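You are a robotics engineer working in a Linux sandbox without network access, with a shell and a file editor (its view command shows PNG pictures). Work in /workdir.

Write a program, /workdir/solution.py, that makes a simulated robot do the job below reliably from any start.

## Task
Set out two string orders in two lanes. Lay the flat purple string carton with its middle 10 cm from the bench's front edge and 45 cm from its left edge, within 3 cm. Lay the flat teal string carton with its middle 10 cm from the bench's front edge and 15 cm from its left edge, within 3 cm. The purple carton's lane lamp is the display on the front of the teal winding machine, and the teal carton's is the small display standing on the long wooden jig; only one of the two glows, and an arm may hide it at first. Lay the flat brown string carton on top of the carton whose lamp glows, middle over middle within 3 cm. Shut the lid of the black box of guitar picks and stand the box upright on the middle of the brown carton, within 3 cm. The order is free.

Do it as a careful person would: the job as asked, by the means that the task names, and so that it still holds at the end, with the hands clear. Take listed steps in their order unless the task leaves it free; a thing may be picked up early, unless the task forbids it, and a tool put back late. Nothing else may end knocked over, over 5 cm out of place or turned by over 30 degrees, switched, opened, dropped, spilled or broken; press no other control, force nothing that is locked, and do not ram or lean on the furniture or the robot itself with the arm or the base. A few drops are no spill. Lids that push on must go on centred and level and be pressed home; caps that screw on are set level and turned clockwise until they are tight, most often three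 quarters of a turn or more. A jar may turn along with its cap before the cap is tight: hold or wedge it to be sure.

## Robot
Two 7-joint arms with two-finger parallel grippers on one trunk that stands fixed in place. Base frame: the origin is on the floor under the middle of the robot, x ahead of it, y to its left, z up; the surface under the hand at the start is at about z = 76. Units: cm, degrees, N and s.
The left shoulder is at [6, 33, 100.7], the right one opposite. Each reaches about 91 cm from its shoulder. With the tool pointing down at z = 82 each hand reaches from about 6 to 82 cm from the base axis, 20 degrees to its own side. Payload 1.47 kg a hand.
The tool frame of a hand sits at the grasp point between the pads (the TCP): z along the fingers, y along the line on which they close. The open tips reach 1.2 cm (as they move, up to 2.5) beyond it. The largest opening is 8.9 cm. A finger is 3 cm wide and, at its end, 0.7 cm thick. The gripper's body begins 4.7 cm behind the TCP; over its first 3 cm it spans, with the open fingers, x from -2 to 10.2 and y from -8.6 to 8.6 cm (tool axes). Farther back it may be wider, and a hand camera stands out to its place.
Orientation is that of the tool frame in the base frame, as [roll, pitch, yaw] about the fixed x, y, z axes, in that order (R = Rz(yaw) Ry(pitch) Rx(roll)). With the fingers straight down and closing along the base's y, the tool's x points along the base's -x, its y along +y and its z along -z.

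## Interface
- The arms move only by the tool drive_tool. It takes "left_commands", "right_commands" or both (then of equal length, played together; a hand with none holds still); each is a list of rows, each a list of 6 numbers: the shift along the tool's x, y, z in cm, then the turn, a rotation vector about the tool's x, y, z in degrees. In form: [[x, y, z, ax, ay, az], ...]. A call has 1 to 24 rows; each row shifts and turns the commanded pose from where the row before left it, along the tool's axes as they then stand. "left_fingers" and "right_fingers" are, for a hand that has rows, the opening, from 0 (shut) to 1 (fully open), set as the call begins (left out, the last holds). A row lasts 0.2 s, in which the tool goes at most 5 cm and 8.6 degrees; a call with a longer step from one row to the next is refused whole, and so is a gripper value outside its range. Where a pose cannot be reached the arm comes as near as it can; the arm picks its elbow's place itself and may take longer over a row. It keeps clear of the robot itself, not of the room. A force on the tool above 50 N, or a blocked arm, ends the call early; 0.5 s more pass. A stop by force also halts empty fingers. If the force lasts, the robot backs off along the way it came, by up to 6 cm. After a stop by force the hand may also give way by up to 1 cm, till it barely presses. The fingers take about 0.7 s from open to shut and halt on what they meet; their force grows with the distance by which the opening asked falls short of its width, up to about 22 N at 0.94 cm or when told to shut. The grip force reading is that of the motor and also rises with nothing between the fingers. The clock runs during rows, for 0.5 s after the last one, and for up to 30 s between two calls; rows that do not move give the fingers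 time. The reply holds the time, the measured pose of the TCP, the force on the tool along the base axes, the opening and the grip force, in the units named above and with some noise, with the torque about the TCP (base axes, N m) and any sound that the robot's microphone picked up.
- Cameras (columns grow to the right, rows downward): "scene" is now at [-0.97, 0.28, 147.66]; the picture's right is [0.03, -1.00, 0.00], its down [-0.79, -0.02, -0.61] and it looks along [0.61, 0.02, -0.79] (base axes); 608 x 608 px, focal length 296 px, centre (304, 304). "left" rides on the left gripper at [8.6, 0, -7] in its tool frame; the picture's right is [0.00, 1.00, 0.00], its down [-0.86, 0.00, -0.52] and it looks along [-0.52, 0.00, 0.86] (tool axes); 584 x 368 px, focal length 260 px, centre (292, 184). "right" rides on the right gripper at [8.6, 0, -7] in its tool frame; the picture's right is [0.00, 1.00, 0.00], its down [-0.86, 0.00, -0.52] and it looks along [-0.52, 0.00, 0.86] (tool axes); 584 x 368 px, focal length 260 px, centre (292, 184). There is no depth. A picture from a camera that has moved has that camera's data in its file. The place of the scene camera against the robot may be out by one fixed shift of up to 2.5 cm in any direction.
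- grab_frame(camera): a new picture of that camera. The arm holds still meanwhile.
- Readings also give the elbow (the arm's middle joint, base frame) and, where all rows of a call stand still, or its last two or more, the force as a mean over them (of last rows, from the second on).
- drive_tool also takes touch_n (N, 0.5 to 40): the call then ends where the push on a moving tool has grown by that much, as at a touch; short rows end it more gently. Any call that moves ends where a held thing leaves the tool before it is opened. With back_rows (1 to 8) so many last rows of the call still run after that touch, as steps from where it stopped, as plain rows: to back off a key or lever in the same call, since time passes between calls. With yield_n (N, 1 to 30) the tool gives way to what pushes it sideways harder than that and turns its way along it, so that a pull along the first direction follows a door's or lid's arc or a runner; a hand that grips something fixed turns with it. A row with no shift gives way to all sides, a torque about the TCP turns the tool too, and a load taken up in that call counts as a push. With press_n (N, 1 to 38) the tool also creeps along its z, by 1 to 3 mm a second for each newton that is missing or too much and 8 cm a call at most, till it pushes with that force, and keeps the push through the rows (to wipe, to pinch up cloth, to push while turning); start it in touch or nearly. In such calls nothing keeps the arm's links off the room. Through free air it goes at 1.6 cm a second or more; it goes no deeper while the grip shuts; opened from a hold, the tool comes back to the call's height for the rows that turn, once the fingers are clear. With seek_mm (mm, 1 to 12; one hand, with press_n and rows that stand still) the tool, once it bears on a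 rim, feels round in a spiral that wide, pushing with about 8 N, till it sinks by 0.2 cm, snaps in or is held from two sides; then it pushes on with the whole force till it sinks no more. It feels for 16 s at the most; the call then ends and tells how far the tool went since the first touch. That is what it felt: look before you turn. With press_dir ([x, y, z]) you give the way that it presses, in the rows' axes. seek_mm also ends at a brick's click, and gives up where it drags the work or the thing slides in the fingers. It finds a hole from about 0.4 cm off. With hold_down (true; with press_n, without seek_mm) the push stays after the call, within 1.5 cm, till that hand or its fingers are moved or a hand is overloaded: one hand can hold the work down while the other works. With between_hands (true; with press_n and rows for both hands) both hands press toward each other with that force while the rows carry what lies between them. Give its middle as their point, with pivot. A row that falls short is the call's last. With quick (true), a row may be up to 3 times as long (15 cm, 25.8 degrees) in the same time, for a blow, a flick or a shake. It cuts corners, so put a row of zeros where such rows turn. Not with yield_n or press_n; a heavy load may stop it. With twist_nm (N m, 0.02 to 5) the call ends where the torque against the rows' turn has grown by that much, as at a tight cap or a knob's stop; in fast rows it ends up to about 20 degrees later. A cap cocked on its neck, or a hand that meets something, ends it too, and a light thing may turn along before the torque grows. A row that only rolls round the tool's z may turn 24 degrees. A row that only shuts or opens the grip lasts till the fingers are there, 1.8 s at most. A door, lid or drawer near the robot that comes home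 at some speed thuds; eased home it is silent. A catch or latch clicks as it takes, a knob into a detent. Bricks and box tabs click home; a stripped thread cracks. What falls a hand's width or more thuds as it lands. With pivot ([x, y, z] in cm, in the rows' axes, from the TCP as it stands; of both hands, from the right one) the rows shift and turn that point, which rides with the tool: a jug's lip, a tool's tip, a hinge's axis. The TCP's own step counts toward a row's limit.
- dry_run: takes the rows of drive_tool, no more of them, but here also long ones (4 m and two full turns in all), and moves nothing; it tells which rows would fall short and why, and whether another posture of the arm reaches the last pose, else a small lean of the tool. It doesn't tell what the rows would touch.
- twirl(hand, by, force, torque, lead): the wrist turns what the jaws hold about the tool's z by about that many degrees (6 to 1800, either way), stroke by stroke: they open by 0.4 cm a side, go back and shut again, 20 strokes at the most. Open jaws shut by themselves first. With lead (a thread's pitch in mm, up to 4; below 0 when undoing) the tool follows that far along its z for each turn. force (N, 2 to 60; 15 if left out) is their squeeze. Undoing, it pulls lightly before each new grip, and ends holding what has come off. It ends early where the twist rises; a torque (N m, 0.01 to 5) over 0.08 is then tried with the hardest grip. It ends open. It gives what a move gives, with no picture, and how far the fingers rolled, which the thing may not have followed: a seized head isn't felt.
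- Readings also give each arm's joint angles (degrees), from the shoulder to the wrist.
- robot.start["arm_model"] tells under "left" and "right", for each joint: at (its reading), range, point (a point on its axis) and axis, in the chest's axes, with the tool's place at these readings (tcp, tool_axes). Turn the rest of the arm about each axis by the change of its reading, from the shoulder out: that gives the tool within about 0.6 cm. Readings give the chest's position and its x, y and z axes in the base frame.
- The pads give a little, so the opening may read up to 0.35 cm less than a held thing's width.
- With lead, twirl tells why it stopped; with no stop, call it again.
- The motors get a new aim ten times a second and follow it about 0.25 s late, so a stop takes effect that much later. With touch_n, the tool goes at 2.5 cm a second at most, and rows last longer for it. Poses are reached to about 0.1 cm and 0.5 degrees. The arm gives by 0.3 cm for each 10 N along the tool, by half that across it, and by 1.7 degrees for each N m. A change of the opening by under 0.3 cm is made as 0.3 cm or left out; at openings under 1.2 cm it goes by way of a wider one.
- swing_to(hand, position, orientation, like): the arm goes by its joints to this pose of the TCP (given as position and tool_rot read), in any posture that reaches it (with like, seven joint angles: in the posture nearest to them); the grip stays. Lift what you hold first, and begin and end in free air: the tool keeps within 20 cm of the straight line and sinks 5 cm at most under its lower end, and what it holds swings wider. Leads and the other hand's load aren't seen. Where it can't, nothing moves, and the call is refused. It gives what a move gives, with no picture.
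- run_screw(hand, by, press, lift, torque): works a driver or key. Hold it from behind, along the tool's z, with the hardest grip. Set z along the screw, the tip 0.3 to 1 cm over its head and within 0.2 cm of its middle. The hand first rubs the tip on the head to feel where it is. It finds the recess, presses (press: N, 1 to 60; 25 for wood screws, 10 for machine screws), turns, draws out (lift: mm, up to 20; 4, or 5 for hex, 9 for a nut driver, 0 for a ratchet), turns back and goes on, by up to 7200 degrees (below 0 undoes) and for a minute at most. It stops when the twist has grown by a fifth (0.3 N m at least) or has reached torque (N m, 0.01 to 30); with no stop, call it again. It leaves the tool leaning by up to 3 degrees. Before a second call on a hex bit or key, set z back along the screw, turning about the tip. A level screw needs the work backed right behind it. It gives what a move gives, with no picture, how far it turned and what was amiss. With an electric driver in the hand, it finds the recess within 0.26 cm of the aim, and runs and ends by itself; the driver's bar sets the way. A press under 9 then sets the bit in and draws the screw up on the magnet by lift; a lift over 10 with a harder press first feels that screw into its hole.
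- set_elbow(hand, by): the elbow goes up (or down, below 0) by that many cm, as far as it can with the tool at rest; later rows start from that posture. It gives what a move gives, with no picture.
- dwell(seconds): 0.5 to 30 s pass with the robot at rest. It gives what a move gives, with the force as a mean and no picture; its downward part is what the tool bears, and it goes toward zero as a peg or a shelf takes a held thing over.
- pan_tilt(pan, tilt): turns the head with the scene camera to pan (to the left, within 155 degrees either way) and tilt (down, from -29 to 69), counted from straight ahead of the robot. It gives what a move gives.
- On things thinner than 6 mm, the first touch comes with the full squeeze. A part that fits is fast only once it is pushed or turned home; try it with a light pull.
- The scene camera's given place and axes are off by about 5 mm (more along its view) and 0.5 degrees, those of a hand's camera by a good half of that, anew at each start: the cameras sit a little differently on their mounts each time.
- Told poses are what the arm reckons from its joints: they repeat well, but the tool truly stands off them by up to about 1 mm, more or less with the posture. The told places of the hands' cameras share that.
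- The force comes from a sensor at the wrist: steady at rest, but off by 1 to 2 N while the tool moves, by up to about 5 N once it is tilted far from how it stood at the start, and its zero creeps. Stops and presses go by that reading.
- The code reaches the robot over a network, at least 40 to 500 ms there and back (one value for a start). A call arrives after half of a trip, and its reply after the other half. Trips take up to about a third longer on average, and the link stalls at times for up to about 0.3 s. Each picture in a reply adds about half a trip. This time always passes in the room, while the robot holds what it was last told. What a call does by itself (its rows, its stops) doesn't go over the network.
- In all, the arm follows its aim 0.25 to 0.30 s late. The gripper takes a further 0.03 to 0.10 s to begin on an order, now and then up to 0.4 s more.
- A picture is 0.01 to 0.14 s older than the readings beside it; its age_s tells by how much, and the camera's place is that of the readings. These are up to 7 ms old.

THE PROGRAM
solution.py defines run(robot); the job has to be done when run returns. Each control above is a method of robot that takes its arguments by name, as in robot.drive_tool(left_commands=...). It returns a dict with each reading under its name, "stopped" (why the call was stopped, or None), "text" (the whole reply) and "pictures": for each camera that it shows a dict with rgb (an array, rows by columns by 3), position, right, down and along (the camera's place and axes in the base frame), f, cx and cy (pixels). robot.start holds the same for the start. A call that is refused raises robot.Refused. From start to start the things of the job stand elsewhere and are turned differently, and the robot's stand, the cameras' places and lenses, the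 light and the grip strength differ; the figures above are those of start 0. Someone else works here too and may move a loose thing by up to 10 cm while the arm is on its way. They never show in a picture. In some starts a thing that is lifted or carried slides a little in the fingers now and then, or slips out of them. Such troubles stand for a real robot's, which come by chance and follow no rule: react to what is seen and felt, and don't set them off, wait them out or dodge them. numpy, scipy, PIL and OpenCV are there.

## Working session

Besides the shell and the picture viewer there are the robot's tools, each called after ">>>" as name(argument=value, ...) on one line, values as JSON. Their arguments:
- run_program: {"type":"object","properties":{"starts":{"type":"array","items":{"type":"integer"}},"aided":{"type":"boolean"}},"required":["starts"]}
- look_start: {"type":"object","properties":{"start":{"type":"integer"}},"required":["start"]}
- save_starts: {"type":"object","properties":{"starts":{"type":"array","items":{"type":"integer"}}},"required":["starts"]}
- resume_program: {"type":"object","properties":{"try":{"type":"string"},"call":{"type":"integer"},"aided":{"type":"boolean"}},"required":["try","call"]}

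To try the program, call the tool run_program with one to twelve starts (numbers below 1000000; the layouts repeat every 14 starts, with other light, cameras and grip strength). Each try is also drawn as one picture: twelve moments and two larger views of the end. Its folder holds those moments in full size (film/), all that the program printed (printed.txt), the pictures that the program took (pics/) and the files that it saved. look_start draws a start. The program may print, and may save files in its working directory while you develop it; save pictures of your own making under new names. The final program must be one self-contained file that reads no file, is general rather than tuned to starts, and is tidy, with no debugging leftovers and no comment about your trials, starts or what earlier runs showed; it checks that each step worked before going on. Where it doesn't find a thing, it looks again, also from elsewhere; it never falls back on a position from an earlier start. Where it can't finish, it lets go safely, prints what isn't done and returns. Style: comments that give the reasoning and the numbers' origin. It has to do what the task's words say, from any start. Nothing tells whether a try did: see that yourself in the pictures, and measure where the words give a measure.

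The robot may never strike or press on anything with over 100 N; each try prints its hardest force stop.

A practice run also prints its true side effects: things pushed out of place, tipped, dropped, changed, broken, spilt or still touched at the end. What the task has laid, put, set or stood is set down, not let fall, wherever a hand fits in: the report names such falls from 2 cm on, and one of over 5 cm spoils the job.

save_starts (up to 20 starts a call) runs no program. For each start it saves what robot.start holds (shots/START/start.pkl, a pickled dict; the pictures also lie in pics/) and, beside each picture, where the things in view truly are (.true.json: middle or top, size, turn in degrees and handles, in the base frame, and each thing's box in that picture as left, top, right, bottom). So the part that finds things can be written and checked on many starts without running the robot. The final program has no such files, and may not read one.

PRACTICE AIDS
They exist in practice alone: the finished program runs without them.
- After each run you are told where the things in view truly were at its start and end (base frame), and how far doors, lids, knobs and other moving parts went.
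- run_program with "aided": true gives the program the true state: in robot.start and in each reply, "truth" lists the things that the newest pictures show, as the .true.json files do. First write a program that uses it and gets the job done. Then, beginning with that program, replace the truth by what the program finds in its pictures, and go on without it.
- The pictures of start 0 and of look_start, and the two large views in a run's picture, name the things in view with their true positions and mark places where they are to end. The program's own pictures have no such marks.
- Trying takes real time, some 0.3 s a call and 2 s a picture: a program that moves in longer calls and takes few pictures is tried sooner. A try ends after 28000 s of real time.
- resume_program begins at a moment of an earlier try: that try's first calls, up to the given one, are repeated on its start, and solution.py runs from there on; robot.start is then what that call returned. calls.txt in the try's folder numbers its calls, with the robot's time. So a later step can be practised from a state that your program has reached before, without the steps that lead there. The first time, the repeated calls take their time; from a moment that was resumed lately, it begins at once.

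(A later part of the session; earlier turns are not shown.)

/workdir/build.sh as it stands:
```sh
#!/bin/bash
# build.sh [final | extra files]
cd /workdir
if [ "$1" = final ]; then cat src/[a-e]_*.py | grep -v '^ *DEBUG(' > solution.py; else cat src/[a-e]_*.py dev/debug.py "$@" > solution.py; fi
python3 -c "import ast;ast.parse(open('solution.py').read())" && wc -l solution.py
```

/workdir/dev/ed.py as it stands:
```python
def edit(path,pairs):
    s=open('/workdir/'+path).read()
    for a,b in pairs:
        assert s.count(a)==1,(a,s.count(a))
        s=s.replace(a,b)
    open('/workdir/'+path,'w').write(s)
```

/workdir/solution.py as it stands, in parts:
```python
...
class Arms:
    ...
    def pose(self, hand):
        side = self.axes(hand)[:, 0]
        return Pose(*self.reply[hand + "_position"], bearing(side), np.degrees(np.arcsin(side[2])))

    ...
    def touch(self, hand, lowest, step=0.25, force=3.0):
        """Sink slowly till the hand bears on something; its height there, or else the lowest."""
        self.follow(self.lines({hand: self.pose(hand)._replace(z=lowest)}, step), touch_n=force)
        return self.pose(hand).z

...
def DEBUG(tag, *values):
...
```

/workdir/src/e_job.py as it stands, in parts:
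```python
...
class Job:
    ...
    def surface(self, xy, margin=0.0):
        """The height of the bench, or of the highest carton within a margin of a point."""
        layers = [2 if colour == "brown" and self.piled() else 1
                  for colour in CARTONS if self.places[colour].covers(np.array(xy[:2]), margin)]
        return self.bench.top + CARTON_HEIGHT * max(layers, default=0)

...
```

```bash
cd /workdir; cat src/c_plan.py src/d_motion.py
```

```text
# ---------------------------------------------------------------- planning

CLEARANCE = 1.6         # kept round a sliding carton; the survey errs by up to 1 cm
PLANNING_MARGIN = 0.7   # extra for later moves, since each look places things a little differently
FINGER_ROOM = 4.5       # taken up on either side of the brown carton by the hands that lift it


class Move(NamedTuple):
    """Slide a carton straight to a goal with a hand; with no hand, lift the brown one onto its base."""
    colour: str
    hand: str = None
    goal: Place = None


def nearest_hand(*points):
    """The hand that has the least far to reach for all these points, and how far that is."""
    reach = {hand: max(apart(point, SHOULDER[hand]) for point in points) for hand in HANDS}
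    return min(reach.items(), key=lambda item: item[1])


class Strip:
    """The free room on the front of the bench."""

    def __init__(self, bench, clutter):
        self.bench, self.clutter, self.trees = bench, clutter, {}

    def without(self, box):
        """The strip as it would be with the box gone, and the 3 cm that it hides or shades."""
        return Strip(self.bench, self.clutter[apart(self.clutter.T, box) > np.hypot(BOX_WIDTH, BOX_LENGTH) / 2 + 3])

    def gap(self, points, yaw, obstacle):
        """From cartons at points, turned by yaw, to another carton or (None) to the clutter."""
        if obstacle is None:
            if yaw not in self.trees:
                self.trees[yaw] = cKDTree(turned(self.clutter, -yaw))
            return self.trees[yaw].query(turned(points, -yaw), p=np.inf)[0] - CARTON / 2
        # Two squares are apart if they are so along an axis of either.
        along = [np.abs(turned(points - obstacle.xy, -axis)).max(axis=-1) for axis in (yaw, obstacle.yaw)]
        return np.maximum(*along) - CARTON / 2 * (1 + np.abs(unit(yaw - obstacle.yaw)).sum())

    def free_spots(self, cartons, hands):
        """Points that have a carton's room round them and are well within reach of all these hands."""
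        points = self.bench.point(grid((7, 22), (10, BENCH_LENGTH - 10), 1.0)).reshape(-1, 2)
        good = [self.gap(points, self.bench.yaw, obstacle) > CLEARANCE for obstacle in (None, *cartons)]
        good += [apart(points.T, SHOULDER[hand]) < UPRIGHT_REACH - 2 for hand in hands]
        if not np.all(good, axis=0).any():
            raise CannotFinish("the bench has no free spot within reach")
        return points[np.all(good, axis=0)]


class Planner:
    """Finds a short sequence of moves that stacks the brown carton and fills the lanes.

    Both hands reach only the middle of the bench, so the stack is built there and then
    slid to its lane. A layout maps colours to places; a carton that lies under the brown
    one is left out of it, since the two slide as one.
    """

    def __init__(self, strip, base, lanes):
        self.strip, self.base, self.lanes, self.yaw = strip, base, lanes, strip.bench.yaw
        # Two rows of spots, far enough apart for a carton in one to pass those in the other.
        spots = [Place(*strip.bench.point((from_front, from_left)), self.yaw)
                 for from_front in (7.5, 21) for from_left in range(9, 90, 3)]
        self.goals = list(dict.fromkeys([*lanes.values(), *spots]))
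        # The search asks the same questions over and over.
        self.passes, self.staged, self.blocks = map(functools.cache, (self.passes, self.staged, self.blocks))

    def passes(self, place, obstacle, margin):
        """For each goal, whether a carton gets there past an obstacle while it is turned square."""
        ways = np.linspace(place.xy, np.array(self.goals)[:, :2], 40)
        gaps = np.min([self.strip.gap(ways, yaw, obstacle) for yaw in {place.yaw, self.yaw}], axis=0)
        # A carton that lies closer to begin with may keep that gap until it is past.
        leaving = (apart(ways.T, place).T < CARTON + 2) & (gaps > gaps[0] - 0.2)
        clear = gaps > CLEARANCE + margin
        return (clear | leaving).all(axis=0) & clear[-1]

    def staged(self, place, margin):
        """Whether a carton lies about square to the bench, with each side in reach of its hand."""
        side = (CARTON + FINGER_ROOM) / 2 * unit(self.yaw + 90)
        return abs(wrap(place.yaw - self.yaw, 90)) < 9 - 3 * margin and all(
            apart(place.xy + SIDE[hand] * side, SHOULDER[hand]) < UPRIGHT_REACH - margin for hand in HANDS)

    def blocks(self, obstacle, brown, base, margin):
        """Whether an obstacle is in the way of the lifting hands; the base is only so at the start."""
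        start = brown.xy + np.outer((-FINGER_ROOM, 0, FINGER_ROOM), unit(brown.yaw + 90))
        way = start if obstacle == base else np.linspace(start, start + base.xy - brown.xy, 10)
        return self.strip.gap(way, brown.yaw, obstacle).min() < 0.3 + margin

    def hindrances(self, layout, margin):
        """How many things at least have to be moved before the brown carton can be stacked."""
        brown, base = layout["brown"], layout.get(self.base, layout["brown"])
        return (sum(not self.staged(place, margin) for place in {brown, base})
                or any(self.blocks(obstacle, brown, base, margin)
                       for obstacle in (*layout.values(), None) if obstacle != brown))

    def missing(self, layout, stacked):
        """An estimate of the cost that is still to come."""
        ways = [apart(place, self.lanes[colour]) for colour, place in layout.items()
                if colour != "brown" or self.base not in layout]
        cost = sum(self.cost(way) for way in ways if way > TOLERANCE)
        return cost if stacked else cost + self.cost(15) * (1 + self.hindrances(layout, PLANNING_MARGIN))

    @staticmethod
    def cost(way):
        """A metre of way counts like a further move."""
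        return 1 + way / 100

    def moves(self, layout, stacked, margin):
        """Each possible move, with the layout after it and whether the stack then stands."""
        if not stacked and not self.hindrances(layout, margin):
            after = dict(layout)
            after["brown"] = after.pop(self.base, layout["brown"])
            yield Move("brown"), after, True
        for colour, place in layout.items():
            obstacles = [None] + [layout[other] for other in layout if other != colour]
            free = np.all([self.passes(place, obstacle, margin) for obstacle in obstacles], axis=0)
            for goal in itertools.compress(self.goals, free):
                hand, reach = nearest_hand(place, goal)
                # A carton needs 5 cm of way to be turned square; in its lane it need not be.
                if reach < LEANING_REACH - margin and apart(place, goal) > (TOLERANCE if goal == self.lanes[colour] else 5):
                    yield Move(colour, hand, goal), {**layout, colour: goal}, stacked

    def plan(self, layout, stacked, pending):
        """The pending moves if the next can be made; else new ones by best-first search, or None."""
        if pending and any(move == pending[0] for move, _, _ in self.moves(layout, stacked, 0.0)):
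            return pending
        order, done = itertools.count(), set()
        queue = [(0.0, next(order), 0.0, [], layout, stacked)]
        while queue and len(done) < 3000:
            _, _, cost, moves, layout, stacked = heapq.heappop(queue)
            if (tuple(layout.values()), stacked) in done:
                continue
            done.add((tuple(layout.values()), stacked))
            if not self.missing(layout, stacked):
                return moves
            for move, after, stands in self.moves(layout, stacked, PLANNING_MARGIN if moves else 0.0):
                total = cost + self.cost(apart(layout[move.colour], after[move.colour]))
                # Overrating what is to come by a fifth spares most of the search and costs little.
                heapq.heappush(queue, (total + 1.2 * self.missing(after, stands), next(order), total,
                                       moves + [move], after, stands))
        return None


# ---------------------------------------------------------------- moving

# Openings, and how far the fingertips then stand out beyond the tool's point (measured by touch).
SHUT, NARROW, WIDE, OPEN = 0.0, 0.6, 0.75, 1.0
TIPS = {SHUT: 2.45, NARROW: 2.22, WIDE: 1.95}
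ROWS_A_CALL = 24
SAFE_HEIGHT = NOMINAL_TOP + 16      # the fingertips pass 2 cm over the open lid
GUARD = 6.0                         # a push above the force sensor's drift that harms nothing


class Pose(NamedTuple):
    """A pose with the fingers down: heading points to the camera's side, lean tips them that way."""
    x: float
    y: float
    z: float
    heading: float
    lean: float = 0.0

    @property
    def axes(self):
        return Rotation.from_euler("ZY", [self.heading, -self.lean], degrees=True).as_matrix() @ np.diag([1, -1, -1])

    def shifted(self, xy=(0.0, 0.0), z=0.0):
        return self._replace(x=self.x + xy[0], y=self.y + xy[1], z=self.z + z)


# Beside the shoulders, out of the cameras' sight and of the other arm's way.
PARK = {hand: Pose(32.0, 50.0 * SIDE[hand], 108.0, 30.0 * SIDE[hand]) for hand in HANDS}


def outward(hand, xy):
    """The direction from a hand's shoulder; headings within a right angle of it suit the wrist."""
    return bearing(np.subtract(xy[:2], SHOULDER[hand]))


def camera_over(xy, z, heading, lean=LEAN):
    """The pose that holds the camera at a point. With LEAN, the rows above the fingers look straight down."""
    return Pose(*(at_height(xy, z) - Pose(0, 0, 0, heading, lean).axes @ CAMERA_AT), heading, lean)


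class Arms:
    """The robot's controls, in terms of poses in the base frame."""

    def __init__(self, robot):
        self.robot, self.reply = robot, robot.start

    def axes(self, hand):
        return Rotation.from_euler("xyz", self.reply[hand + "_tool_rot"], degrees=True).as_matrix()

    def pose(self, hand):
        side = self.axes(hand)[:, 0]
        return Pose(*self.reply[hand + "_position"], bearing(side), np.degrees(np.arcsin(side[2])))

    def width(self, hand):
        return self.reply[hand + "_gripper_width"]

    def picture(self, camera):
        return self.robot.grab_frame(camera=camera)["pictures"][camera]

    def unwind(self):
        """Swing to the parking poses with every joint near mid-range; the wrists start near a stop."""
        for hand, pose in PARK.items():
            goal = {"hand": hand, "position": list(pose[:3]), "orientation": [180, 0, pose.heading]}
            try:
                self.reply = self.robot.swing_to(like=[-30, -25, 0, 125, 0, 80, 0], **goal)
            except self.robot.Refused:
                self.reply = self.robot.swing_to(**goal)

    def follow(self, paths, opening=None, **options):
        """Go through poses, one a row; tell whether all went by without a stop."""
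        rows = {}
        for hand, path in paths.items():
            poses = [Pose(*pose) for pose in path]
            axes = [self.axes(hand)] + [pose.axes for pose in poses]
            shifts = np.diff([pose[:3] for pose in (self.pose(hand), *poses)], axis=0)
            rows[hand] = [np.append(shift @ before, Rotation.from_matrix(before.T @ after).as_rotvec(degrees=True))
                          .round(4).tolist() for shift, before, after in zip(shifts, axes, axes[1:])]
            if opening is not None:
                options[hand + "_fingers"] = opening
        for first in range(0, max(map(len, rows.values())), ROWS_A_CALL):
            commands = {hand + "_commands": rows[hand][first:first + ROWS_A_CALL] for hand in rows}
            self.reply = self.robot.drive_tool(**commands, **options)
            if self.reply["stopped"]:
                return False
        return True

    def lines(self, goals, step, rest=0):
        """Straight paths in equally many rows, of at most step cm and 8 degrees, then rows at rest."""
        changes = np.array([np.subtract(goal, self.pose(hand)) for hand, goal in goals.items()])
        count = int(max(np.linalg.norm(changes[:, :3], axis=1).max() / step,
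                        np.linalg.norm(changes[:, 3:], axis=1).max() / 8)) + 1
        return {hand: [*np.linspace(self.pose(hand), goal, count + 1)[1:], *[goal] * rest]
                for hand, goal in goals.items()}

    def move(self, goals, step=4.0, rest=0, **options):
        """Go straight to poses, where nothing should be in the way."""
        if not self.follow(self.lines(goals, step, rest), **options):
            raise Mishap(f"a move was stopped: {self.reply['stopped']}")

    def touch(self, hand, lowest, step=0.25, force=3.0):
        """Sink slowly till the hand bears on something; its height there, or else the lowest."""
        self.follow(self.lines({hand: self.pose(hand)._replace(z=lowest)}, step), touch_n=force)
        return self.pose(hand).z

    def set_fingers(self, hand, opening):
        """Five rows at rest are 1 s, which covers the fingers' 0.7 s and their delay."""
        self.follow({hand: [self.pose(hand)] * 5}, opening)

    def travel(self, goals, opening=None):
        """Go over everything to poses, or to the safe height above them; an idle hand parks."""
        low = {hand: self.pose(hand)._replace(z=SAFE_HEIGHT) for hand in HANDS if self.pose(hand).z < SAFE_HEIGHT - 1}
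        # Leaving a carton that was pressed on can end the first call, like the loss of a held thing.
        if low and not self.follow(self.lines(low, step=3.0)):
            self.move(low, step=3.0)
        above = {hand: goal._replace(z=max(goal.z, SAFE_HEIGHT)) for hand, goal in {**PARK, **goals}.items()}
        self.move(above, rest=2, opening=opening)
        if any(apart(self.pose(hand), above[hand]) > 1.0 for hand in goals):
            raise Mishap("a hand fell short of its goal")

    def come_down(self, goals, opening):
        """Travel to poses and sink to them, ready to stop at anything that is in the way."""
        self.travel(goals, opening)
        self.move(goals, step=2.0, rest=1, touch_n=GUARD)
```

```bash
cd /workdir; cat src/e_job.py; cat dev/debug.py
```

```text
# ---------------------------------------------------------------- the job

ROUNDS = 40             # an undisturbed job takes up to 10; the rest is for mishaps
SURVEY_HEIGHT = 48.0    # from here the two hands' cameras take in the whole strip
CLOSE_HEIGHT = 32.0     # from here one takes in the box with its open lid
GRIP_HEIGHT = 2.3       # the fingertips are then 0.4 cm above the box's foot


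class Job:
    """What is known of the bench, and the steps that change it."""

    def __init__(self, robot):
        self.arms = Arms(robot)
        self.bench = self.strip = self.base = None
        self.places, self.pending = {}, []
        self.lid_range = LID_OPEN
        self.lifted = False     # whether the brown carton may lie on its base by now
        self.stale = True       # whether anything may have changed since the last survey
        # Where the surveys are made from. A change moves the glare, so a wrong sight does not recur.
        self.shifts = collections.deque([(0, 0), (3, -8), (-3, 6), (4, 5), (-4, -6)])
        self.doubted = (0, 0)   # where a carton was last missed at the fingers

    # -------- what the places mean

    def lane(self, colour):
        return Place(*self.bench.point(LANES[colour]), self.bench.yaw)

    def piled(self):
        """Whether the brown carton lies on its base, if only by a part."""
        return self.lifted and self.places["brown"].covers(self.places[self.base].xy, CARTON / 2 - 0.5)

    def stacked(self, tolerance=TOLERANCE):
        """Two cartons in one picture share the camera's error, which leaves 0.4 cm more to allow."""
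        return apart(self.places["brown"], self.places[self.base]) < tolerance + 0.4

    def surface(self, xy, margin=0.0):
        """The height of the bench, or of the highest carton within a margin of a point."""
        layers = [2 if colour == "brown" and self.piled() else 1
                  for colour in CARTONS if self.places[colour].covers(np.array(xy[:2]), margin)]
        return self.bench.top + CARTON_HEIGHT * max(layers, default=0)

    def cartons(self):
        return [self.places[colour] for colour in CARTONS]

    def undone(self):
        """The parts of the job that the last look did not show as done."""
        known = len(self.places) == 4 and self.base
        done = {f"the {colour} carton in its lane": known and apart(self.places[colour], self.lane(colour)) < ACCEPTED
                for colour in LANES}
        done["the brown carton on the lit one"] = known and self.stacked(ACCEPTED)
        done["the lid shut"] = self.lid_range == LID_SHUT
        done["the box on the brown carton"] = known and apart(self.places["box"], self.places["brown"]) < ACCEPTED
        return [part for part in done if not done[part]]

    # -------- looking

    def look(self, aims, height):
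        """Views from straight above points, one for each hand that has an aim and a heading."""
        self.arms.travel({hand: camera_over(xy, self.bench.top + height, heading) for hand, (xy, heading) in aims.items()})
        return [View(self.arms.picture(hand), self.bench.top) for hand in aims]

    def scene_views(self):
        """The head's view over the whole bench, then from other directions."""
        for pan, tilt in ((8, 42), (22, 34), (-6, 50)):
            self.arms.robot.pan_tilt(pan=pan, tilt=tilt)
            yield View(self.arms.picture("scene"), NOMINAL_TOP, from_hand=False)

    def lamp_views(self):
        """The head's views, then nearer ones by the left hand, which looks ahead and down."""
        yield from self.scene_views()
        for from_left in (30, 40):
            eye = self.bench.point((0, from_left))
            self.arms.travel({"left": camera_over(eye, self.bench.top + 40, self.bench.yaw, lean=60)})
            yield View(self.arms.picture("left"), self.bench.top)

    def find_base(self):
        """The colour whose lamp glows; as just one does, a jig that stays dark means purple."""
        dark = 0
        for view in self.lamp_views():
            glowing = read_lamps(view, self.bench)
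            if glowing is not None and len(glowing) == 1:
                return glowing[0]
            dark += glowing == []
        if dark >= 2:
            return "purple"
        raise CannotFinish("cannot tell which lamp glows")

    def measure_bench(self):
        """Find the bench's corner with a hand's camera, which is truer than the head's, and feel its height."""
        for from_left in (25, 15, 35):
            view, = self.look({"left": (self.bench.point((13, from_left)), self.bench.yaw)}, SURVEY_HEIGHT)
            if find_bench(view, self.bench.top):
                break
        else:
            raise CannotFinish("the bench's corner was not found")
        spots = Strip(self.bench, find_clutter([view], self.bench, [])).free_spots([], ["left"])
        spot = spots[apart(spots.T, self.lane("teal")).argmin()]
        expected = NOMINAL_TOP + TIPS[SHUT]
        self.arms.come_down({"left": Pose(*spot, expected + 3, outward("left", spot))}, SHUT)
        top = self.arms.touch("left", expected - 3) - TIPS[SHUT]
        self.bench = find_bench(view, top) or self.bench._replace(top=top)

    def locate(self, name, views):
        """A thing's place in the view that shows it best, or None; a nearer view counts as better."""
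        if name == "box":
            foot = self.surface(self.places["box"]) if "box" in self.places else self.bench.top
            fits, least = [find_box(view, self.bench, foot, self.lid_range) for view in views], 0.7
        else:
            z = self.bench.top + CARTON_HEIGHT * (2 if name == "brown" and self.lifted and self.piled() else 1)
            fits, least = [find_carton(view, self.bench, name, z) for view in views], 0.35
        return best_fit((place, score - 0.005 * apart(place, view.eye))
                        for (place, score), view in zip(fits, views) if score > least)[0]

    def survey(self):
        """Find everything from above; where something is not found, look from elsewhere."""
        for _ in range(len(self.shifts)):
            views = self.look({hand: (self.bench.point(np.add((15, from_left), self.shifts[0])), self.bench.yaw)
                               for hand, from_left in zip(HANDS, (25, 75))}, SURVEY_HEIGHT)
            found = {name: self.locate(name, views) for name in (*CARTONS, "box")}
            brown, base = found["brown"], found[self.base]
            if self.lifted and brown and (base is None or brown.covers(base.xy, CARTON / 2 + 0.7)):
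                nearest = min(views, key=lambda view: apart(view.eye, brown))
                found[self.base] = find_beneath(nearest, self.bench, self.base, brown)
            if all(found.values()):
                self.places, self.stale = found, False
                self.strip = Strip(self.bench, find_clutter(views, self.bench, self.cartons()))
                return
            self.shifts.rotate(-1)
        raise CannotFinish("not found: " + ", ".join(name for name in found if found[name] is None))

    def confirm(self, name, hand):
        """Look closely at a thing just before going for it, since it may have been moved."""
        believed = self.places[name]
        view, = self.look({hand: (believed.xy, outward(hand, believed))}, CLOSE_HEIGHT)
        place = self.locate(name, [view])
        if place is None or apart(place, believed) > 3:
            self.stale = True
            raise Mishap(f"{name}: not where it was seen")
        if name == "brown" and self.piled():
            self.places[self.base] = find_beneath(view, self.bench, self.base, place)
        self.places[name] = place
        if apart(place, believed) > 1.2:
            raise Mishap(f"{name}: a little off where it was seen")
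        return place

    def check_at_hand(self, colour, hand):
        """A last look past the fingers: held by a corner, a carton could be swung off the bench."""
        believed = self.places[colour]
        view = View(self.arms.picture(hand), self.bench.top, from_hand=False)
        place, shown = find_carton(view, self.bench, colour, self.surface(believed))
        DEBUG("at hand", colour, np.round(place.xy - believed.xy, 1), round(shown, 2))
        # The fingers hide much, so a doubt that the looks from above then refute is not raised twice.
        if shown > 0.25 and apart(place, believed) > 2 and apart(believed, self.doubted) > 1:
            self.doubted = believed
            raise Mishap(f"the {colour} carton has moved away from the fingers")

    # -------- acting

    def come_down(self, goals, opening):
        self.stale = True
        self.arms.come_down(goals, opening)

    def shut_lid(self):
        """Sweep the lid over from behind with shut fingers, then ease it home."""
        hand, _ = nearest_hand(self.places["box"])
        box = self.confirm("box", hand)
        foot, hinge = self.surface(box), box.xy + BOX_LENGTH / 2 * unit(box.yaw)
        # The fingers meet the lid with their flat side, which is the thinner way.
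        heading = outward(hand, box) + wrap(box.yaw + 90 - outward(hand, box), 180)

        def tips(behind, height):
            return {hand: Pose(*(hinge + behind * unit(box.yaw)), foot + height + TIPS[SHUT], heading)}

        self.come_down(tips(5, 9), SHUT)
        self.lid_range = LID_UNKNOWN
        # An arc of 6.5 to 7 cm round the hinge keeps the tips on the 8.5 cm lid.
        for behind, height in ((-1, 9), (-3, 8.5), (-5, 7), (-6, 5.5), (-6.5, 4.4)):
            self.arms.move(tips(behind, height), step=0.5, touch_n=GUARD)
        top = self.arms.touch(hand, foot + BOX_HEIGHT + TIPS[SHUT] - 1, step=0.08, force=4.0) - TIPS[SHUT]
        if abs(top - foot - BOX_HEIGHT) > 0.4:
            raise Mishap("the lid was not felt at the height of a shut box")
        self.lid_range = LID_SHUT

    def slide(self, colour, hand, goal):
        """Press on a carton's middle with two spread fingertips and draw it along, turning it square."""
        place = self.confirm(colour, hand)
        # Leaning outward adds reach, and lifts the hand's body over the tools behind the strip.
        heading = outward(hand, max(place, goal, key=lambda point: apart(point, SHOULDER[hand])))
        depth = np.dot((TIPS[NARROW], FINGER_WIDTH / 2), unit(LEAN))
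        contact = Pose(*place.xy, self.surface(place) + depth, heading, LEAN)
        self.come_down({hand: contact.shifted(z=1.2)}, NARROW)
        self.check_at_hand(colour, hand)
        felt = self.arms.touch(hand, contact.z - 1.2)
        DEBUG("touch", round(felt - contact.z, 2))
        if abs(felt - contact.z) > 0.5:
            raise Mishap(f"the {colour} carton was not felt under the fingers")
        press = {"press_n": 7.0, "press_dir": (-contact.axes[2]).tolist()}
        self.arms.move({hand: self.arms.pose(hand)}, rest=2, **press)
        # The carton follows a turn only while it slides; on the spot the fingertips would slip.
        end = self.arms.pose(hand)._replace(x=goal.x, y=goal.y, heading=heading + wrap(goal.yaw - place.yaw, 90))
        self.arms.move({hand: end}, step=1.2, rest=2, **press)

    def squeeze(self, xy=(0.0, 0.0), z=0.0, rest=0):
        """Shift the carton between the hands. It stays put at 10 N and 2.5 cm/s; short calls notice a drop."""
        calls = int(np.hypot(*xy) / 3) + 1
        for _ in range(calls):
            goals = {hand: self.arms.pose(hand).shifted(np.divide(xy, calls), z / calls) for hand in HANDS}
            self.arms.move(goals, step=0.3 if z else 0.5, rest=rest, press_n=10.0, between_hands=True)
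            span = apart(*map(self.arms.pose, HANDS))
            DEBUG("span", round(span, 2))
            if abs(span - CARTON - FINGER_WIDTH) > 0.7:
                raise Mishap("the brown carton is not between the hands")

    def stack(self):
        """Lift the brown carton by two opposite sides, between the hands, onto its base."""
        hand, _ = nearest_hand(self.places["brown"], self.places[self.base])
        if not self.piled():
            self.confirm(self.base, hand)
        brown, base = self.confirm("brown", hand), self.places[self.base]
        beside = {}
        for hand in HANDS:
            # The cameras point away from each other. The tips hover 0.25 cm over what lies
            # beneath them: the bench, or the base if the carton is on it and has to be put right.
            heading = brown.yaw + 90 * SIDE[hand]
            fingers = brown.xy + turned(grid((CARTON / 2, 9.5), (-3.7, 4), 3.7), heading)
            raised = self.piled() and (base.covers(brown.xy, 0) or base.covers(fingers, 0.3).any())
            z = self.bench.top + CARTON_HEIGHT * raised + 0.25 + TIPS[WIDE]
            beside[hand] = Pose(*(brown.xy + (CARTON + FINGER_WIDTH) / 2 * unit(heading)), z, heading)

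        def back(pose, distance, z=0.0):
            return pose.shifted(distance * unit(pose.heading), z)

        self.come_down({hand: back(pose, 1.0, z=1.0) for hand, pose in beside.items()}, WIDE)
        self.check_at_hand("brown", "left")
        self.arms.move({hand: back(pose, 1.0) for hand, pose in beside.items()}, step=0.25, rest=1, touch_n=GUARD)
        self.arms.move({hand: back(pose, 0.2) for hand, pose in beside.items()}, step=0.3, rest=1)
        try:
            self.squeeze(rest=5)
            self.lifted = True
            self.squeeze(z=1.5)
            self.squeeze(base.xy - np.mean([self.arms.pose(hand)[:2] for hand in HANDS], axis=0))
            # Stop 0.1 cm above the base, or the fingertips would take it along as they part.
            lowest = min(self.arms.pose(hand).z for hand in HANDS) - TIPS[WIDE] - 0.25
            self.squeeze(z=self.bench.top + CARTON_HEIGHT + 0.1 - lowest)
            self.places["brown"] = base
        finally:
            self.arms.move({hand: back(self.arms.pose(hand), 1.2) for hand in HANDS}, step=0.3)

    def carry_box(self, hand, goal):
        """Take the box across its width, carry it to a point and set it down by touch."""
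        box = self.confirm("box", hand)
        heading = outward(hand, box) + wrap(box.yaw - outward(hand, box), 180)
        # A low grip leaves the most room to slide, but the tips must clear a carton beside the box.
        grip = Pose(*box.xy, self.surface(box, 5.5) + GRIP_HEIGHT, heading)
        over_foot = grip.z - self.surface(box)

        def aloft(pose):
            """1.5 cm over the bare bench. Near cartons 4.2 cm: the box then clears the stack even
            if it slides down the whole 2.6 cm that the pads hold, yet would not fall far."""
            return Pose(*pose)._replace(z=self.bench.top + over_foot + (1.5, 4.2)[self.surface(pose, 9) > self.bench.top])

        self.come_down({hand: grip}, OPEN)
        try:
            self.arms.set_fingers(hand, NARROW)
            self.check_grip(hand)
            self.arms.move({hand: aloft(grip)}, step=0.6)
            way = self.arms.lines({hand: Pose(*goal, self.arms.pose(hand).z, self.bench.yaw)}, step=2.0)[hand]
            self.arms.follow({hand: [aloft(pose) for pose in way]})
            self.check_grip(hand)
        finally:
            if self.holds_box(hand):
                felt = self.arms.touch(hand, self.surface(self.arms.pose(hand)) + over_foot - 0.5, step=0.2, force=2.5)
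                DEBUG("set down", round(felt - over_foot - self.surface(self.arms.pose(hand)), 2))
            self.arms.set_fingers(hand, OPEN)
            self.places["box"] = Place(*self.arms.pose(hand)[:2])

    def holds_box(self, hand):
        """The pads give by up to 0.35 cm; empty, the fingers close to 5.3 cm."""
        return abs(self.arms.width(hand) - BOX_WIDTH) < 0.6

    def check_grip(self, hand):
        DEBUG("grip", self.arms.width(hand), self.arms.reply["stopped"])
        if self.arms.reply["stopped"] or not self.holds_box(hand):
            raise Mishap("the box is not firmly between the fingers")

    def deliver_box(self):
        """Stand the box on the stack; where no hand reaches both, hand it over by way of the bench."""
        box, brown = self.places["box"], self.places["brown"]
        hand, reach = nearest_hand(box, brown)
        if reach < UPRIGHT_REACH:
            self.carry_box(hand, self.confirm("brown", hand).xy)
        else:
            spots = self.strip.free_spots(self.cartons(), HANDS)
            self.carry_box(nearest_hand(box)[0], spots[apart(spots.T, box).argmin()])

    def set_box_aside(self):
        """Stand the box as far from the cartons and their lanes as its hand reaches."""
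        hand, _ = nearest_hand(self.places["box"])
        spots = self.strip.free_spots(self.cartons(), [hand])
        room = np.min([apart(spots.T, place) for place in (*self.cartons(), *map(self.lane, LANES))], axis=0)
        self.carry_box(hand, spots[room.argmax()])

    def plan(self, strip):
        """The moves of the cartons that are still needed, or None if there is no room for them."""
        layout = {colour: self.places[colour] for colour in CARTONS if colour != self.base or not self.piled()}
        lanes = {colour: self.lane(colour) for colour in LANES}
        # The stack is slid by its top, but it is the base that has to end in the lane.
        offset = self.places["brown"].xy - self.places[self.base].xy if self.stacked() else 0
        lanes["brown"] = Place(*(lanes[self.base].xy + offset), self.bench.yaw)
        return Planner(strip, self.base, lanes).plan(layout, self.stacked(), self.pending)

    def step(self):
        """Do the next thing that is missing: the lid first, as the open box is easily upset."""
        if self.lid_range != LID_SHUT:
            return self.shut_lid()
        moves = self.plan(self.strip)
        DEBUG("plan", moves)
        if moves is None and self.plan(self.strip.without(self.places["box"])) is None:
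            self.stale = True
            raise Mishap("no free way for the cartons is to be seen")
        if moves == []:
            return self.deliver_box()
        if moves is None or self.surface(self.places["box"], BOX_WIDTH / 2) > self.bench.top:
            return self.set_box_aside()
        if moves[0].hand is None:
            self.pending = []   # what follows depends on how the stack turns out
            return self.stack()
        self.pending = moves[1:]
        return self.slide(*moves[0])

    def prepare(self):
        self.arms.unwind()
        self.bench = next(filter(None, (find_bench(view, NOMINAL_TOP) for view in self.scene_views())), None)
        if self.bench is None:
            raise CannotFinish("the bench was not found")
        self.base = self.find_base()
        self.measure_bench()
        DEBUG("bench", self.bench, self.base)

    def work(self):
        for _ in range(ROUNDS):
            try:
                if self.stale:
                    self.survey()
                    DEBUG("survey", self)
                if not self.undone():
                    return
                self.step()
            except Mishap as mishap:
                print("Looking again:", mishap)
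                self.shifts.rotate(-1)
                self.pending = []
        raise CannotFinish("too many steps went wrong")


def run(robot):
    job = Job(robot)
    try:
        job.prepare()
        job.work()
        print("The job is done.")
    except (CannotFinish, Mishap, robot.Refused) as reason:
        print(f"Giving up: {reason}. Not done: {'; '.join(job.undone())}.")
    # Every step lets go of what it holds, even when it fails, so the hands can simply leave.
    try:
        job.arms.travel({})
    except (Mishap, robot.Refused) as reason:
        print("The hands could not be parked:", reason)


def DEBUG(tag, *values):
    def short(v):
        if isinstance(v, Job):
            return " ".join("%s(%.1f,%.1f,%.0f)" % (k[:2], *p[:3]) for k, p in v.places.items())
        if isinstance(v, Bench):
            return "%.2f %.2f yaw %.2f top %.2f" % (*v.corner, v.yaw, v.top)
        if isinstance(v, list) and v and isinstance(v[0], Move):
            return " ".join("%s%s(%.0f,%.0f)" % (m.colour[0], m.hand[0].upper(), *m.goal[:2]) if m.hand else "STACK" for m in v)
        return str(v)
    with open("log.txt", "a") as f:
        f.write(" ".join([tag, *map(short, values)]) + "\n")
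```

```bash
cd /workdir/dev && python3 - <<'E'
from ed import edit
edit('src/e_job.py',[("""                felt = self.arms.touch(hand, self.surface(self.arms.pose(hand)) + over_foot - 0.5, step=0.2, force=2.5)
                DEBUG("set down", round(felt - over_foot - self.surface(self.arms.pose(hand)), 2))
""","""                self.arms.touch(hand, self.surface(self.arms.pose(hand)) + over_foot - 0.5, step=0.2, force=2.5)
                DEBUG("set down", round(self.arms.pose(hand).z - over_foot - self.surface(self.arms.pose(hand)), 2))
""")])
E
cd /workdir && ./build.sh && python3 -m pyflakes solution.py 2>&1 | head; awk 'length>120{print FILENAME": "FNR": "length}' src/*.py; ls runs | tail -3
```

```text
1062 solution.py
python3.13: No module named pyflakes
src/c_plan.py: 120: 124
src/e_job.py: 59: 123
src/e_job.py: 260: 122
022_start49
022_start50
023_start48
```

>>> run_program(starts=[51,52,53,54,55,56,57])

```text
start 51: the program ran to its end; ended at 329 s after 152 calls; force stops 0; side effects: none; picture: runs/024_start51/film.png
truly, at the start (base frame, cm): string pack middle [67.0, 29.0, 76.4], turned -90.0 degrees; workbench top [84.6, -7.5, 76.0], turned -90.0 degrees; string pack middle [66.9, 13.8, 76.4], turned 177.0 degrees; string pack middle [62.9, -5.9, 76.4], turned -97.0 degrees; pick box lid middle [57.8, -17.3, 82.9], turned to 100.1 degrees (shut 0.0, open 110.0); pick box middle [52.7, -19.0, 77.3], turned -72.0 degrees; guitar pick middle [50.7, -18.3, 76.5], turned -40.0 degrees; guitar pick middle [54.5, -19.7, 76.5], turned 30.0 degrees
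truly, at the end (base frame, cm): string pack middle [56.3, 40.4, 76.4], turned -89.0 degrees; workbench top [84.6, -7.5, 76.0], turned -90.0 degrees; string pack middle [56.0, 40.3, 77.2], turned -179.0 degrees; string pack middle [56.4, 9.8, 76.4], turned -90.0 degrees; pick box lid middle [55.9, 40.3, 80.7], turned to -0.0 degrees (shut 0.0, open 110.0); pick box middle [56.0, 40.3, 78.9], turned -90.0 degrees
truly, parts that move: pick box lid turns from 0 (shut) to 110 (open) degrees: 100.1 at the start, -0 to 100.1 on the way, -0 at the end; jig tuning key turns from 0 (shut) to 360 (open) degrees: 0 at the start, 0 to 0 on the way, 0 at the end; polisher switch turns from -11 (shut) to 11 (open) degrees: -11 at the start, -11 to -11 on the way, -11 at the end; speed dial turns from 0 (shut) to 120 (open) degrees: 0 at the start, 0 to 0 on the way, 0 at the end; winder faceplate turns from 0 (shut) to 360 (open) degrees: 0 at the start, 0 to 0 on the way, 0 at the end; polishing wheel turns from 0 (shut) to 360 (open) degrees: 0 at the start, 0 to 0 on the way, 0 at the end
Looking again: the purple carton has moved away from the fingers
The job is done.

start 52: the program ran to its end; ended at 299 s after 143 calls; force stops 0; side effects: none; picture: runs/024_start52/film.png
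truly, at the start (base frame, cm): string pack middle [48.2, 27.4, 76.4], turned 90.0 degrees; workbench top [79.6, -7.5, 76.0], turned -90.0 degrees; string pack middle [51.4, 7.7, 76.4], turned -2.0 degrees; string pack middle [54.2, -5.5, 76.4], turned -12.0 degrees; pick box lid middle [48.1, -37.5, 82.9], turned to 100.1 degrees (shut 0.0, open 110.0); pick box middle [53.5, -37.7, 77.3], turned 88.0 degrees; guitar pick middle [55.1, -39.0, 76.5], turned 120.0 degrees
truly, at the end (base frame, cm): string pack middle [51.2, 40.6, 76.4], turned 90.0 degrees; workbench top [79.6, -7.5, 76.0], turned -90.0 degrees; string pack middle [50.9, 40.9, 77.2], turned 0.0 degrees; string pack middle [51.0, 11.0, 76.4], turned -1.0 degrees; pick box lid middle [50.8, 41.4, 80.7], turned to -0.0 degrees (shut 0.0, open 110.0); pick box middle [50.7, 41.4, 78.9], turned 90.0 degrees
truly, parts that move: pick box lid turns from 0 (shut) to 110 (open) degrees: 100.1 at the start, -0 to 100.1 on the way, -0 at the end; jig tuning key turns from 0 (shut) to 360 (open) degrees: 0 at the start, 0 to 0 on the way, 0 at the end; polisher switch turns from -11 (shut) to 11 (open) degrees: -11 at the start, -11 to -11 on the way, -11 at the end; speed dial turns from 0 (shut) to 120 (open) degrees: 0 at the start, 0 to 0 on the way, 0 at the end; winder faceplate turns from 0 (shut) to 360 (open) degrees: 0 at the start, 0 to 0 on the way, 0 at the end
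Looking again: the box is not firmly between the fingers
The job is done.

start 53: the program ran to its end; ended at 272 s after 123 calls; force stops 0; side effects: none; picture: runs/024_start53/film.png
truly, at the start (base frame, cm): string pack middle [57.0, 24.0, 76.4], turned -90.0 degrees; workbench top [74.6, -12.5, 76.0], turned -90.0 degrees; string pack middle [59.2, 2.4, 76.4], turned -94.0 degrees; string pack middle [42.6, -10.3, 76.4], turned -104.0 degrees; pick box lid middle [62.5, -34.8, 82.9], turned to 100.1 degrees (shut 0.0, open 110.0); pick box middle [57.2, -34.5, 77.3], turned -93.0 degrees; guitar pick middle [55.6, -33.2, 76.5], turned -61.0 degrees; guitar pick middle [58.7, -35.8, 76.5], turned 9.0 degrees; felt dauber middle [67.5, -37.5, 78.0], turned -38.0 degrees; jig tuning key middle [65.8, 6.2, 77.5], turned to 0.0 degrees (shut 0.0, open 360.0); wax tin middle [70.0, -27.0, 77.0], turned -90.0 degrees; polishing pad middle [71.5, -48.5, 77.3]; sanding stick middle [69.2, -17.2, 76.6], turned -12.0 degrees; string jig middle [70.8, 25.0, 79.3], turned -90.0 degrees; jack nut middle [67.5, -59.5, 78.0], turned -118.0 degrees; jack test block middle [67.5, -59.5, 77.1], turned -118.0 degrees
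truly, at the end (base frame, cm): string pack middle [46.5, 35.4, 76.4], turned -85.0 degrees; workbench top [74.6, -12.5, 76.0], turned -90.0 degrees; string pack middle [46.2, 35.3, 77.2], turned -90.0 degrees; string pack middle [46.8, 5.6, 76.4], turned -91.0 degrees; pick box lid middle [46.0, 35.6, 80.7], turned to -0.0 degrees (shut 0.0, open 110.0); pick box middle [46.1, 35.6, 78.9], turned -89.0 degrees
truly, parts that move: pick box lid turns from 0 (shut) to 110 (open) degrees: 100.1 at the start, -0 to 100.1 on the way, -0 at the end; jig tuning key turns from 0 (shut) to 360 (open) degrees: 0 at the start, 0 to 0 on the way, 0 at the end; speed dial turns from 0 (shut) to 120 (open) degrees: 0 at the start, 0 to 0 on the way, 0 at the end; polishing wheel turns from 0 (shut) to 360 (open) degrees: 0 at the start, 0 to 0 on the way, 0 at the end; winder faceplate turns from 0 (shut) to 360 (open) degrees: 0 at the start, 0 to 0 on the way, 0 at the end
The job is done.

start 54: the program ran to its end; ended at 270 s after 132 calls; force stops 0; side effects: none; picture: runs/024_start54/film.png
truly, at the start (base frame, cm): string pack middle [56.8, 20.3, 76.4], turned 93.0 degrees; workbench top [79.6, -17.5, 76.0], turned -90.0 degrees; string pack middle [59.1, -2.4, 76.4], turned 1.0 degrees; string pack middle [62.0, -15.0, 76.4], turned -90.0 degrees; pick box lid middle [50.6, -26.6, 82.9], turned to 100.1 degrees (shut 0.0, open 110.0); pick box middle [47.3, -22.4, 77.3], turned -142.0 degrees; jig tuning key middle [70.8, 1.2, 77.5], turned to 0.0 degrees (shut 0.0, open 360.0); guitar pick middle [47.3, -20.3, 76.5], turned -110.0 degrees; guitar pick middle [47.3, -24.4, 76.5], turned -40.0 degrees; string jig middle [75.8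, 20.0, 79.3], turned -90.0 degrees; sanding block middle [75.5, -13.0, 77.4], turned -127.0 degrees
truly, at the end (base frame, cm): string pack middle [51.4, 29.7, 76.4], turned 91.0 degrees; workbench top [79.6, -17.5, 76.0], turned -90.0 degrees; string pack middle [51.3, 29.9, 77.2], turned 0.0 degrees; string pack middle [51.4, 0.3, 76.4], turned -90.0 degrees; pick box lid middle [51.3, 30.1, 80.7], turned to -0.0 degrees (shut 0.0, open 110.0); pick box middle [51.4, 30.1, 78.9], turned -90.0 degrees
truly, parts that move: pick box lid turns from 0 (shut) to 110 (open) degrees: 100.1 at the start, -0 to 100.1 on the way, -0 at the end; jig tuning key turns from 0 (shut) to 360 (open) degrees: 0 at the start, 0 to 0 on the way, 0 at the end; speed dial turns from 0 (shut) to 120 (open) degrees: 0 at the start, 0 to 0 on the way, 0 at the end
The job is done.

start 55: the program ran to its end; ended at 239 s after 119 calls; force stops 0; side effects: none; picture: runs/024_start55/film.png
truly, at the start (base frame, cm): string pack middle [60.7, 38.6, 76.4], turned 5.0 degrees; workbench top [79.6, -7.5, 76.0], turned -90.0 degrees; string pack middle [62.0, 12.0, 76.4], turned -90.0 degrees; string pack middle [62.0, -5.0, 76.4], turned -90.0 degrees; pick box lid middle [53.4, -33.6, 82.9], turned to 100.1 degrees (shut 0.0, open 110.0); pick box middle [48.2, -34.9, 77.3], turned -76.0 degrees; jig tuning key middle [70.8, 11.2, 77.5], turned to 0.0 degrees (shut 0.0, open 360.0); guitar pick middle [46.3, -34.1, 76.5], turned -44.0 degrees; guitar pick middle [50.0, -35.7, 76.5], turned 26.0 degrees; string jig middle [75.8, 30.0, 79.3], turned -90.0 degrees
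truly, at the end (base frame, cm): string pack middle [51.5, 39.8, 76.4], turned -1.0 degrees; workbench top [79.6, -7.5, 76.0], turned -90.0 degrees; string pack middle [51.2, 39.8, 77.2], turned -90.0 degrees; string pack middle [50.8, 10.4, 76.4], turned -90.0 degrees; pick box lid middle [51.5, 39.7, 80.7], turned to -0.0 degrees (shut 0.0, open 110.0); pick box middle [51.5, 39.7, 78.9], turned -90.0 degrees
truly, parts that move: pick box lid turns from 0 (shut) to 110 (open) degrees: 100.1 at the start, -0 to 100.1 on the way, -0 at the end; jig tuning key turns from 0 (shut) to 360 (open) degrees: 0 at the start, 0 to 0 on the way, 0 at the end; polishing wheel turns from 0 (shut) to 360 (open) degrees: 0 at the start, 0 to 0 on the way, 0 at the end; speed dial turns from 0 (shut) to 120 (open) degrees: 0 at the start, 0 to 0 on the way, 0 at the end
The job is done.

start 56: the program ran to its end; ended at 240 s after 119 calls; force stops 0; side effects: none; picture: runs/024_start56/film.png
truly, at the start (base frame, cm): string pack middle [62.0, 24.0, 76.4], turned -90.0 degrees; workbench top [79.6, -12.5, 76.0], turned -90.0 degrees; string pack middle [58.0, 8.7, 76.4], turned -95.0 degrees; string pack middle [49.6, -6.9, 76.4], turned -12.0 degrees; pick box lid middle [50.3, -39.3, 82.9], turned to 100.1 degrees (shut 0.0, open 110.0); pick box middle [55.6, -38.7, 77.3], turned 96.0 degrees; guitar pick middle [53.9, -37.6, 76.5], turned -162.0 degrees; guitar pick middle [57.3, -39.8, 76.5], turned 128.0 degrees; jig tuning key middle [70.8, 6.2, 77.5], turned to 0.0 degrees (shut 0.0, open 360.0)
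truly, at the end (base frame, cm): string pack middle [51.4, 35.1, 76.4], turned -85.0 degrees; workbench top [79.6, -12.5, 76.0], turned -90.0 degrees; string pack middle [51.2, 34.9, 77.2], turned -90.0 degrees; string pack middle [51.5, 5.0, 76.4], turned -1.0 degrees; pick box lid middle [51.6, 34.6, 80.7], turned to -0.0 degrees (shut 0.0, open 110.0); pick box middle [51.6, 34.6, 78.9], turned 90.0 degrees
truly, parts that move: pick box lid turns from 0 (shut) to 110 (open) degrees: 100.1 at the start, -0 to 100.1 on the way, -0 at the end; jig tuning key turns from 0 (shut) to 360 (open) degrees: 0 at the start, 0 to 0 on the way, 0 at the end; polisher switch turns from -11 (shut) to 11 (open) degrees: -11 at the start, -11 to -11 on the way, -11 at the end; speed dial turns from 0 (shut) to 120 (open) degrees: 0 at the start, 0 to 0 on the way, 0 at the end; polishing wheel turns from 0 (shut) to 360 (open) degrees: 0 at the start, 0 to 0 on the way, 0 at the end; winder faceplate turns from 0 (shut) to 360 (open) degrees: 0 at the start, 0 to 0 on the way, 0 at the end
The job is done.

start 57: the program ran to its end; ended at 263 s after 130 calls; force stops 0; side effects: none; picture: runs/024_start57/film.png
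truly, at the start (base frame, cm): string pack middle [59.1, 19.6, 76.4], turned -85.0 degrees; workbench top [84.6, -12.5, 76.0], turned -90.0 degrees; string pack middle [67.0, 7.0, 76.4], turned -90.0 degrees; string pack middle [65.2, -11.8, 76.4], turned 84.0 degrees; pick box lid middle [65.4, -30.7, 82.9], turned to 100.1 degrees (shut 0.0, open 110.0); pick box middle [63.7, -35.8, 77.3], turned -19.0 degrees; jig tuning key middle [75.8, 6.2, 77.5], turned to 0.0 degrees (shut 0.0, open 360.0); guitar pick middle [62.0, -37.0, 76.5], turned 13.0 degrees; guitar pick middle [65.3, -34.8, 76.5], turned 83.0 degrees
truly, at the end (base frame, cm): string pack middle [56.9, 34.5, 76.4], turned -90.0 degrees; workbench top [84.6, -12.5, 76.0], turned -90.0 degrees; string pack middle [56.5, 34.8, 77.2], turned -90.0 degrees; string pack middle [56.3, 5.5, 76.4], turned 90.0 degrees; pick box lid middle [56.5, 35.1, 80.7], turned to -0.0 degrees (shut 0.0, open 110.0); pick box middle [56.6, 35.1, 78.9], turned -90.0 degrees
truly, parts that move: pick box lid turns from 0 (shut) to 110 (open) degrees: 100.1 at the start, -0 to 100.1 on the way, -0 at the end; jig tuning key turns from 0 (shut) to 360 (open) degrees: 0 at the start, 0 to 0 on the way, 0 at the end; speed dial turns from 0 (shut) to 120 (open) degrees: 0 at the start, 0 to 0 on the way, 0 at the end; winder faceplate turns from 0 (shut) to 360 (open) degrees: 0 at the start, 0 to 0 on the way, 0 at the end
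The job is done.
```

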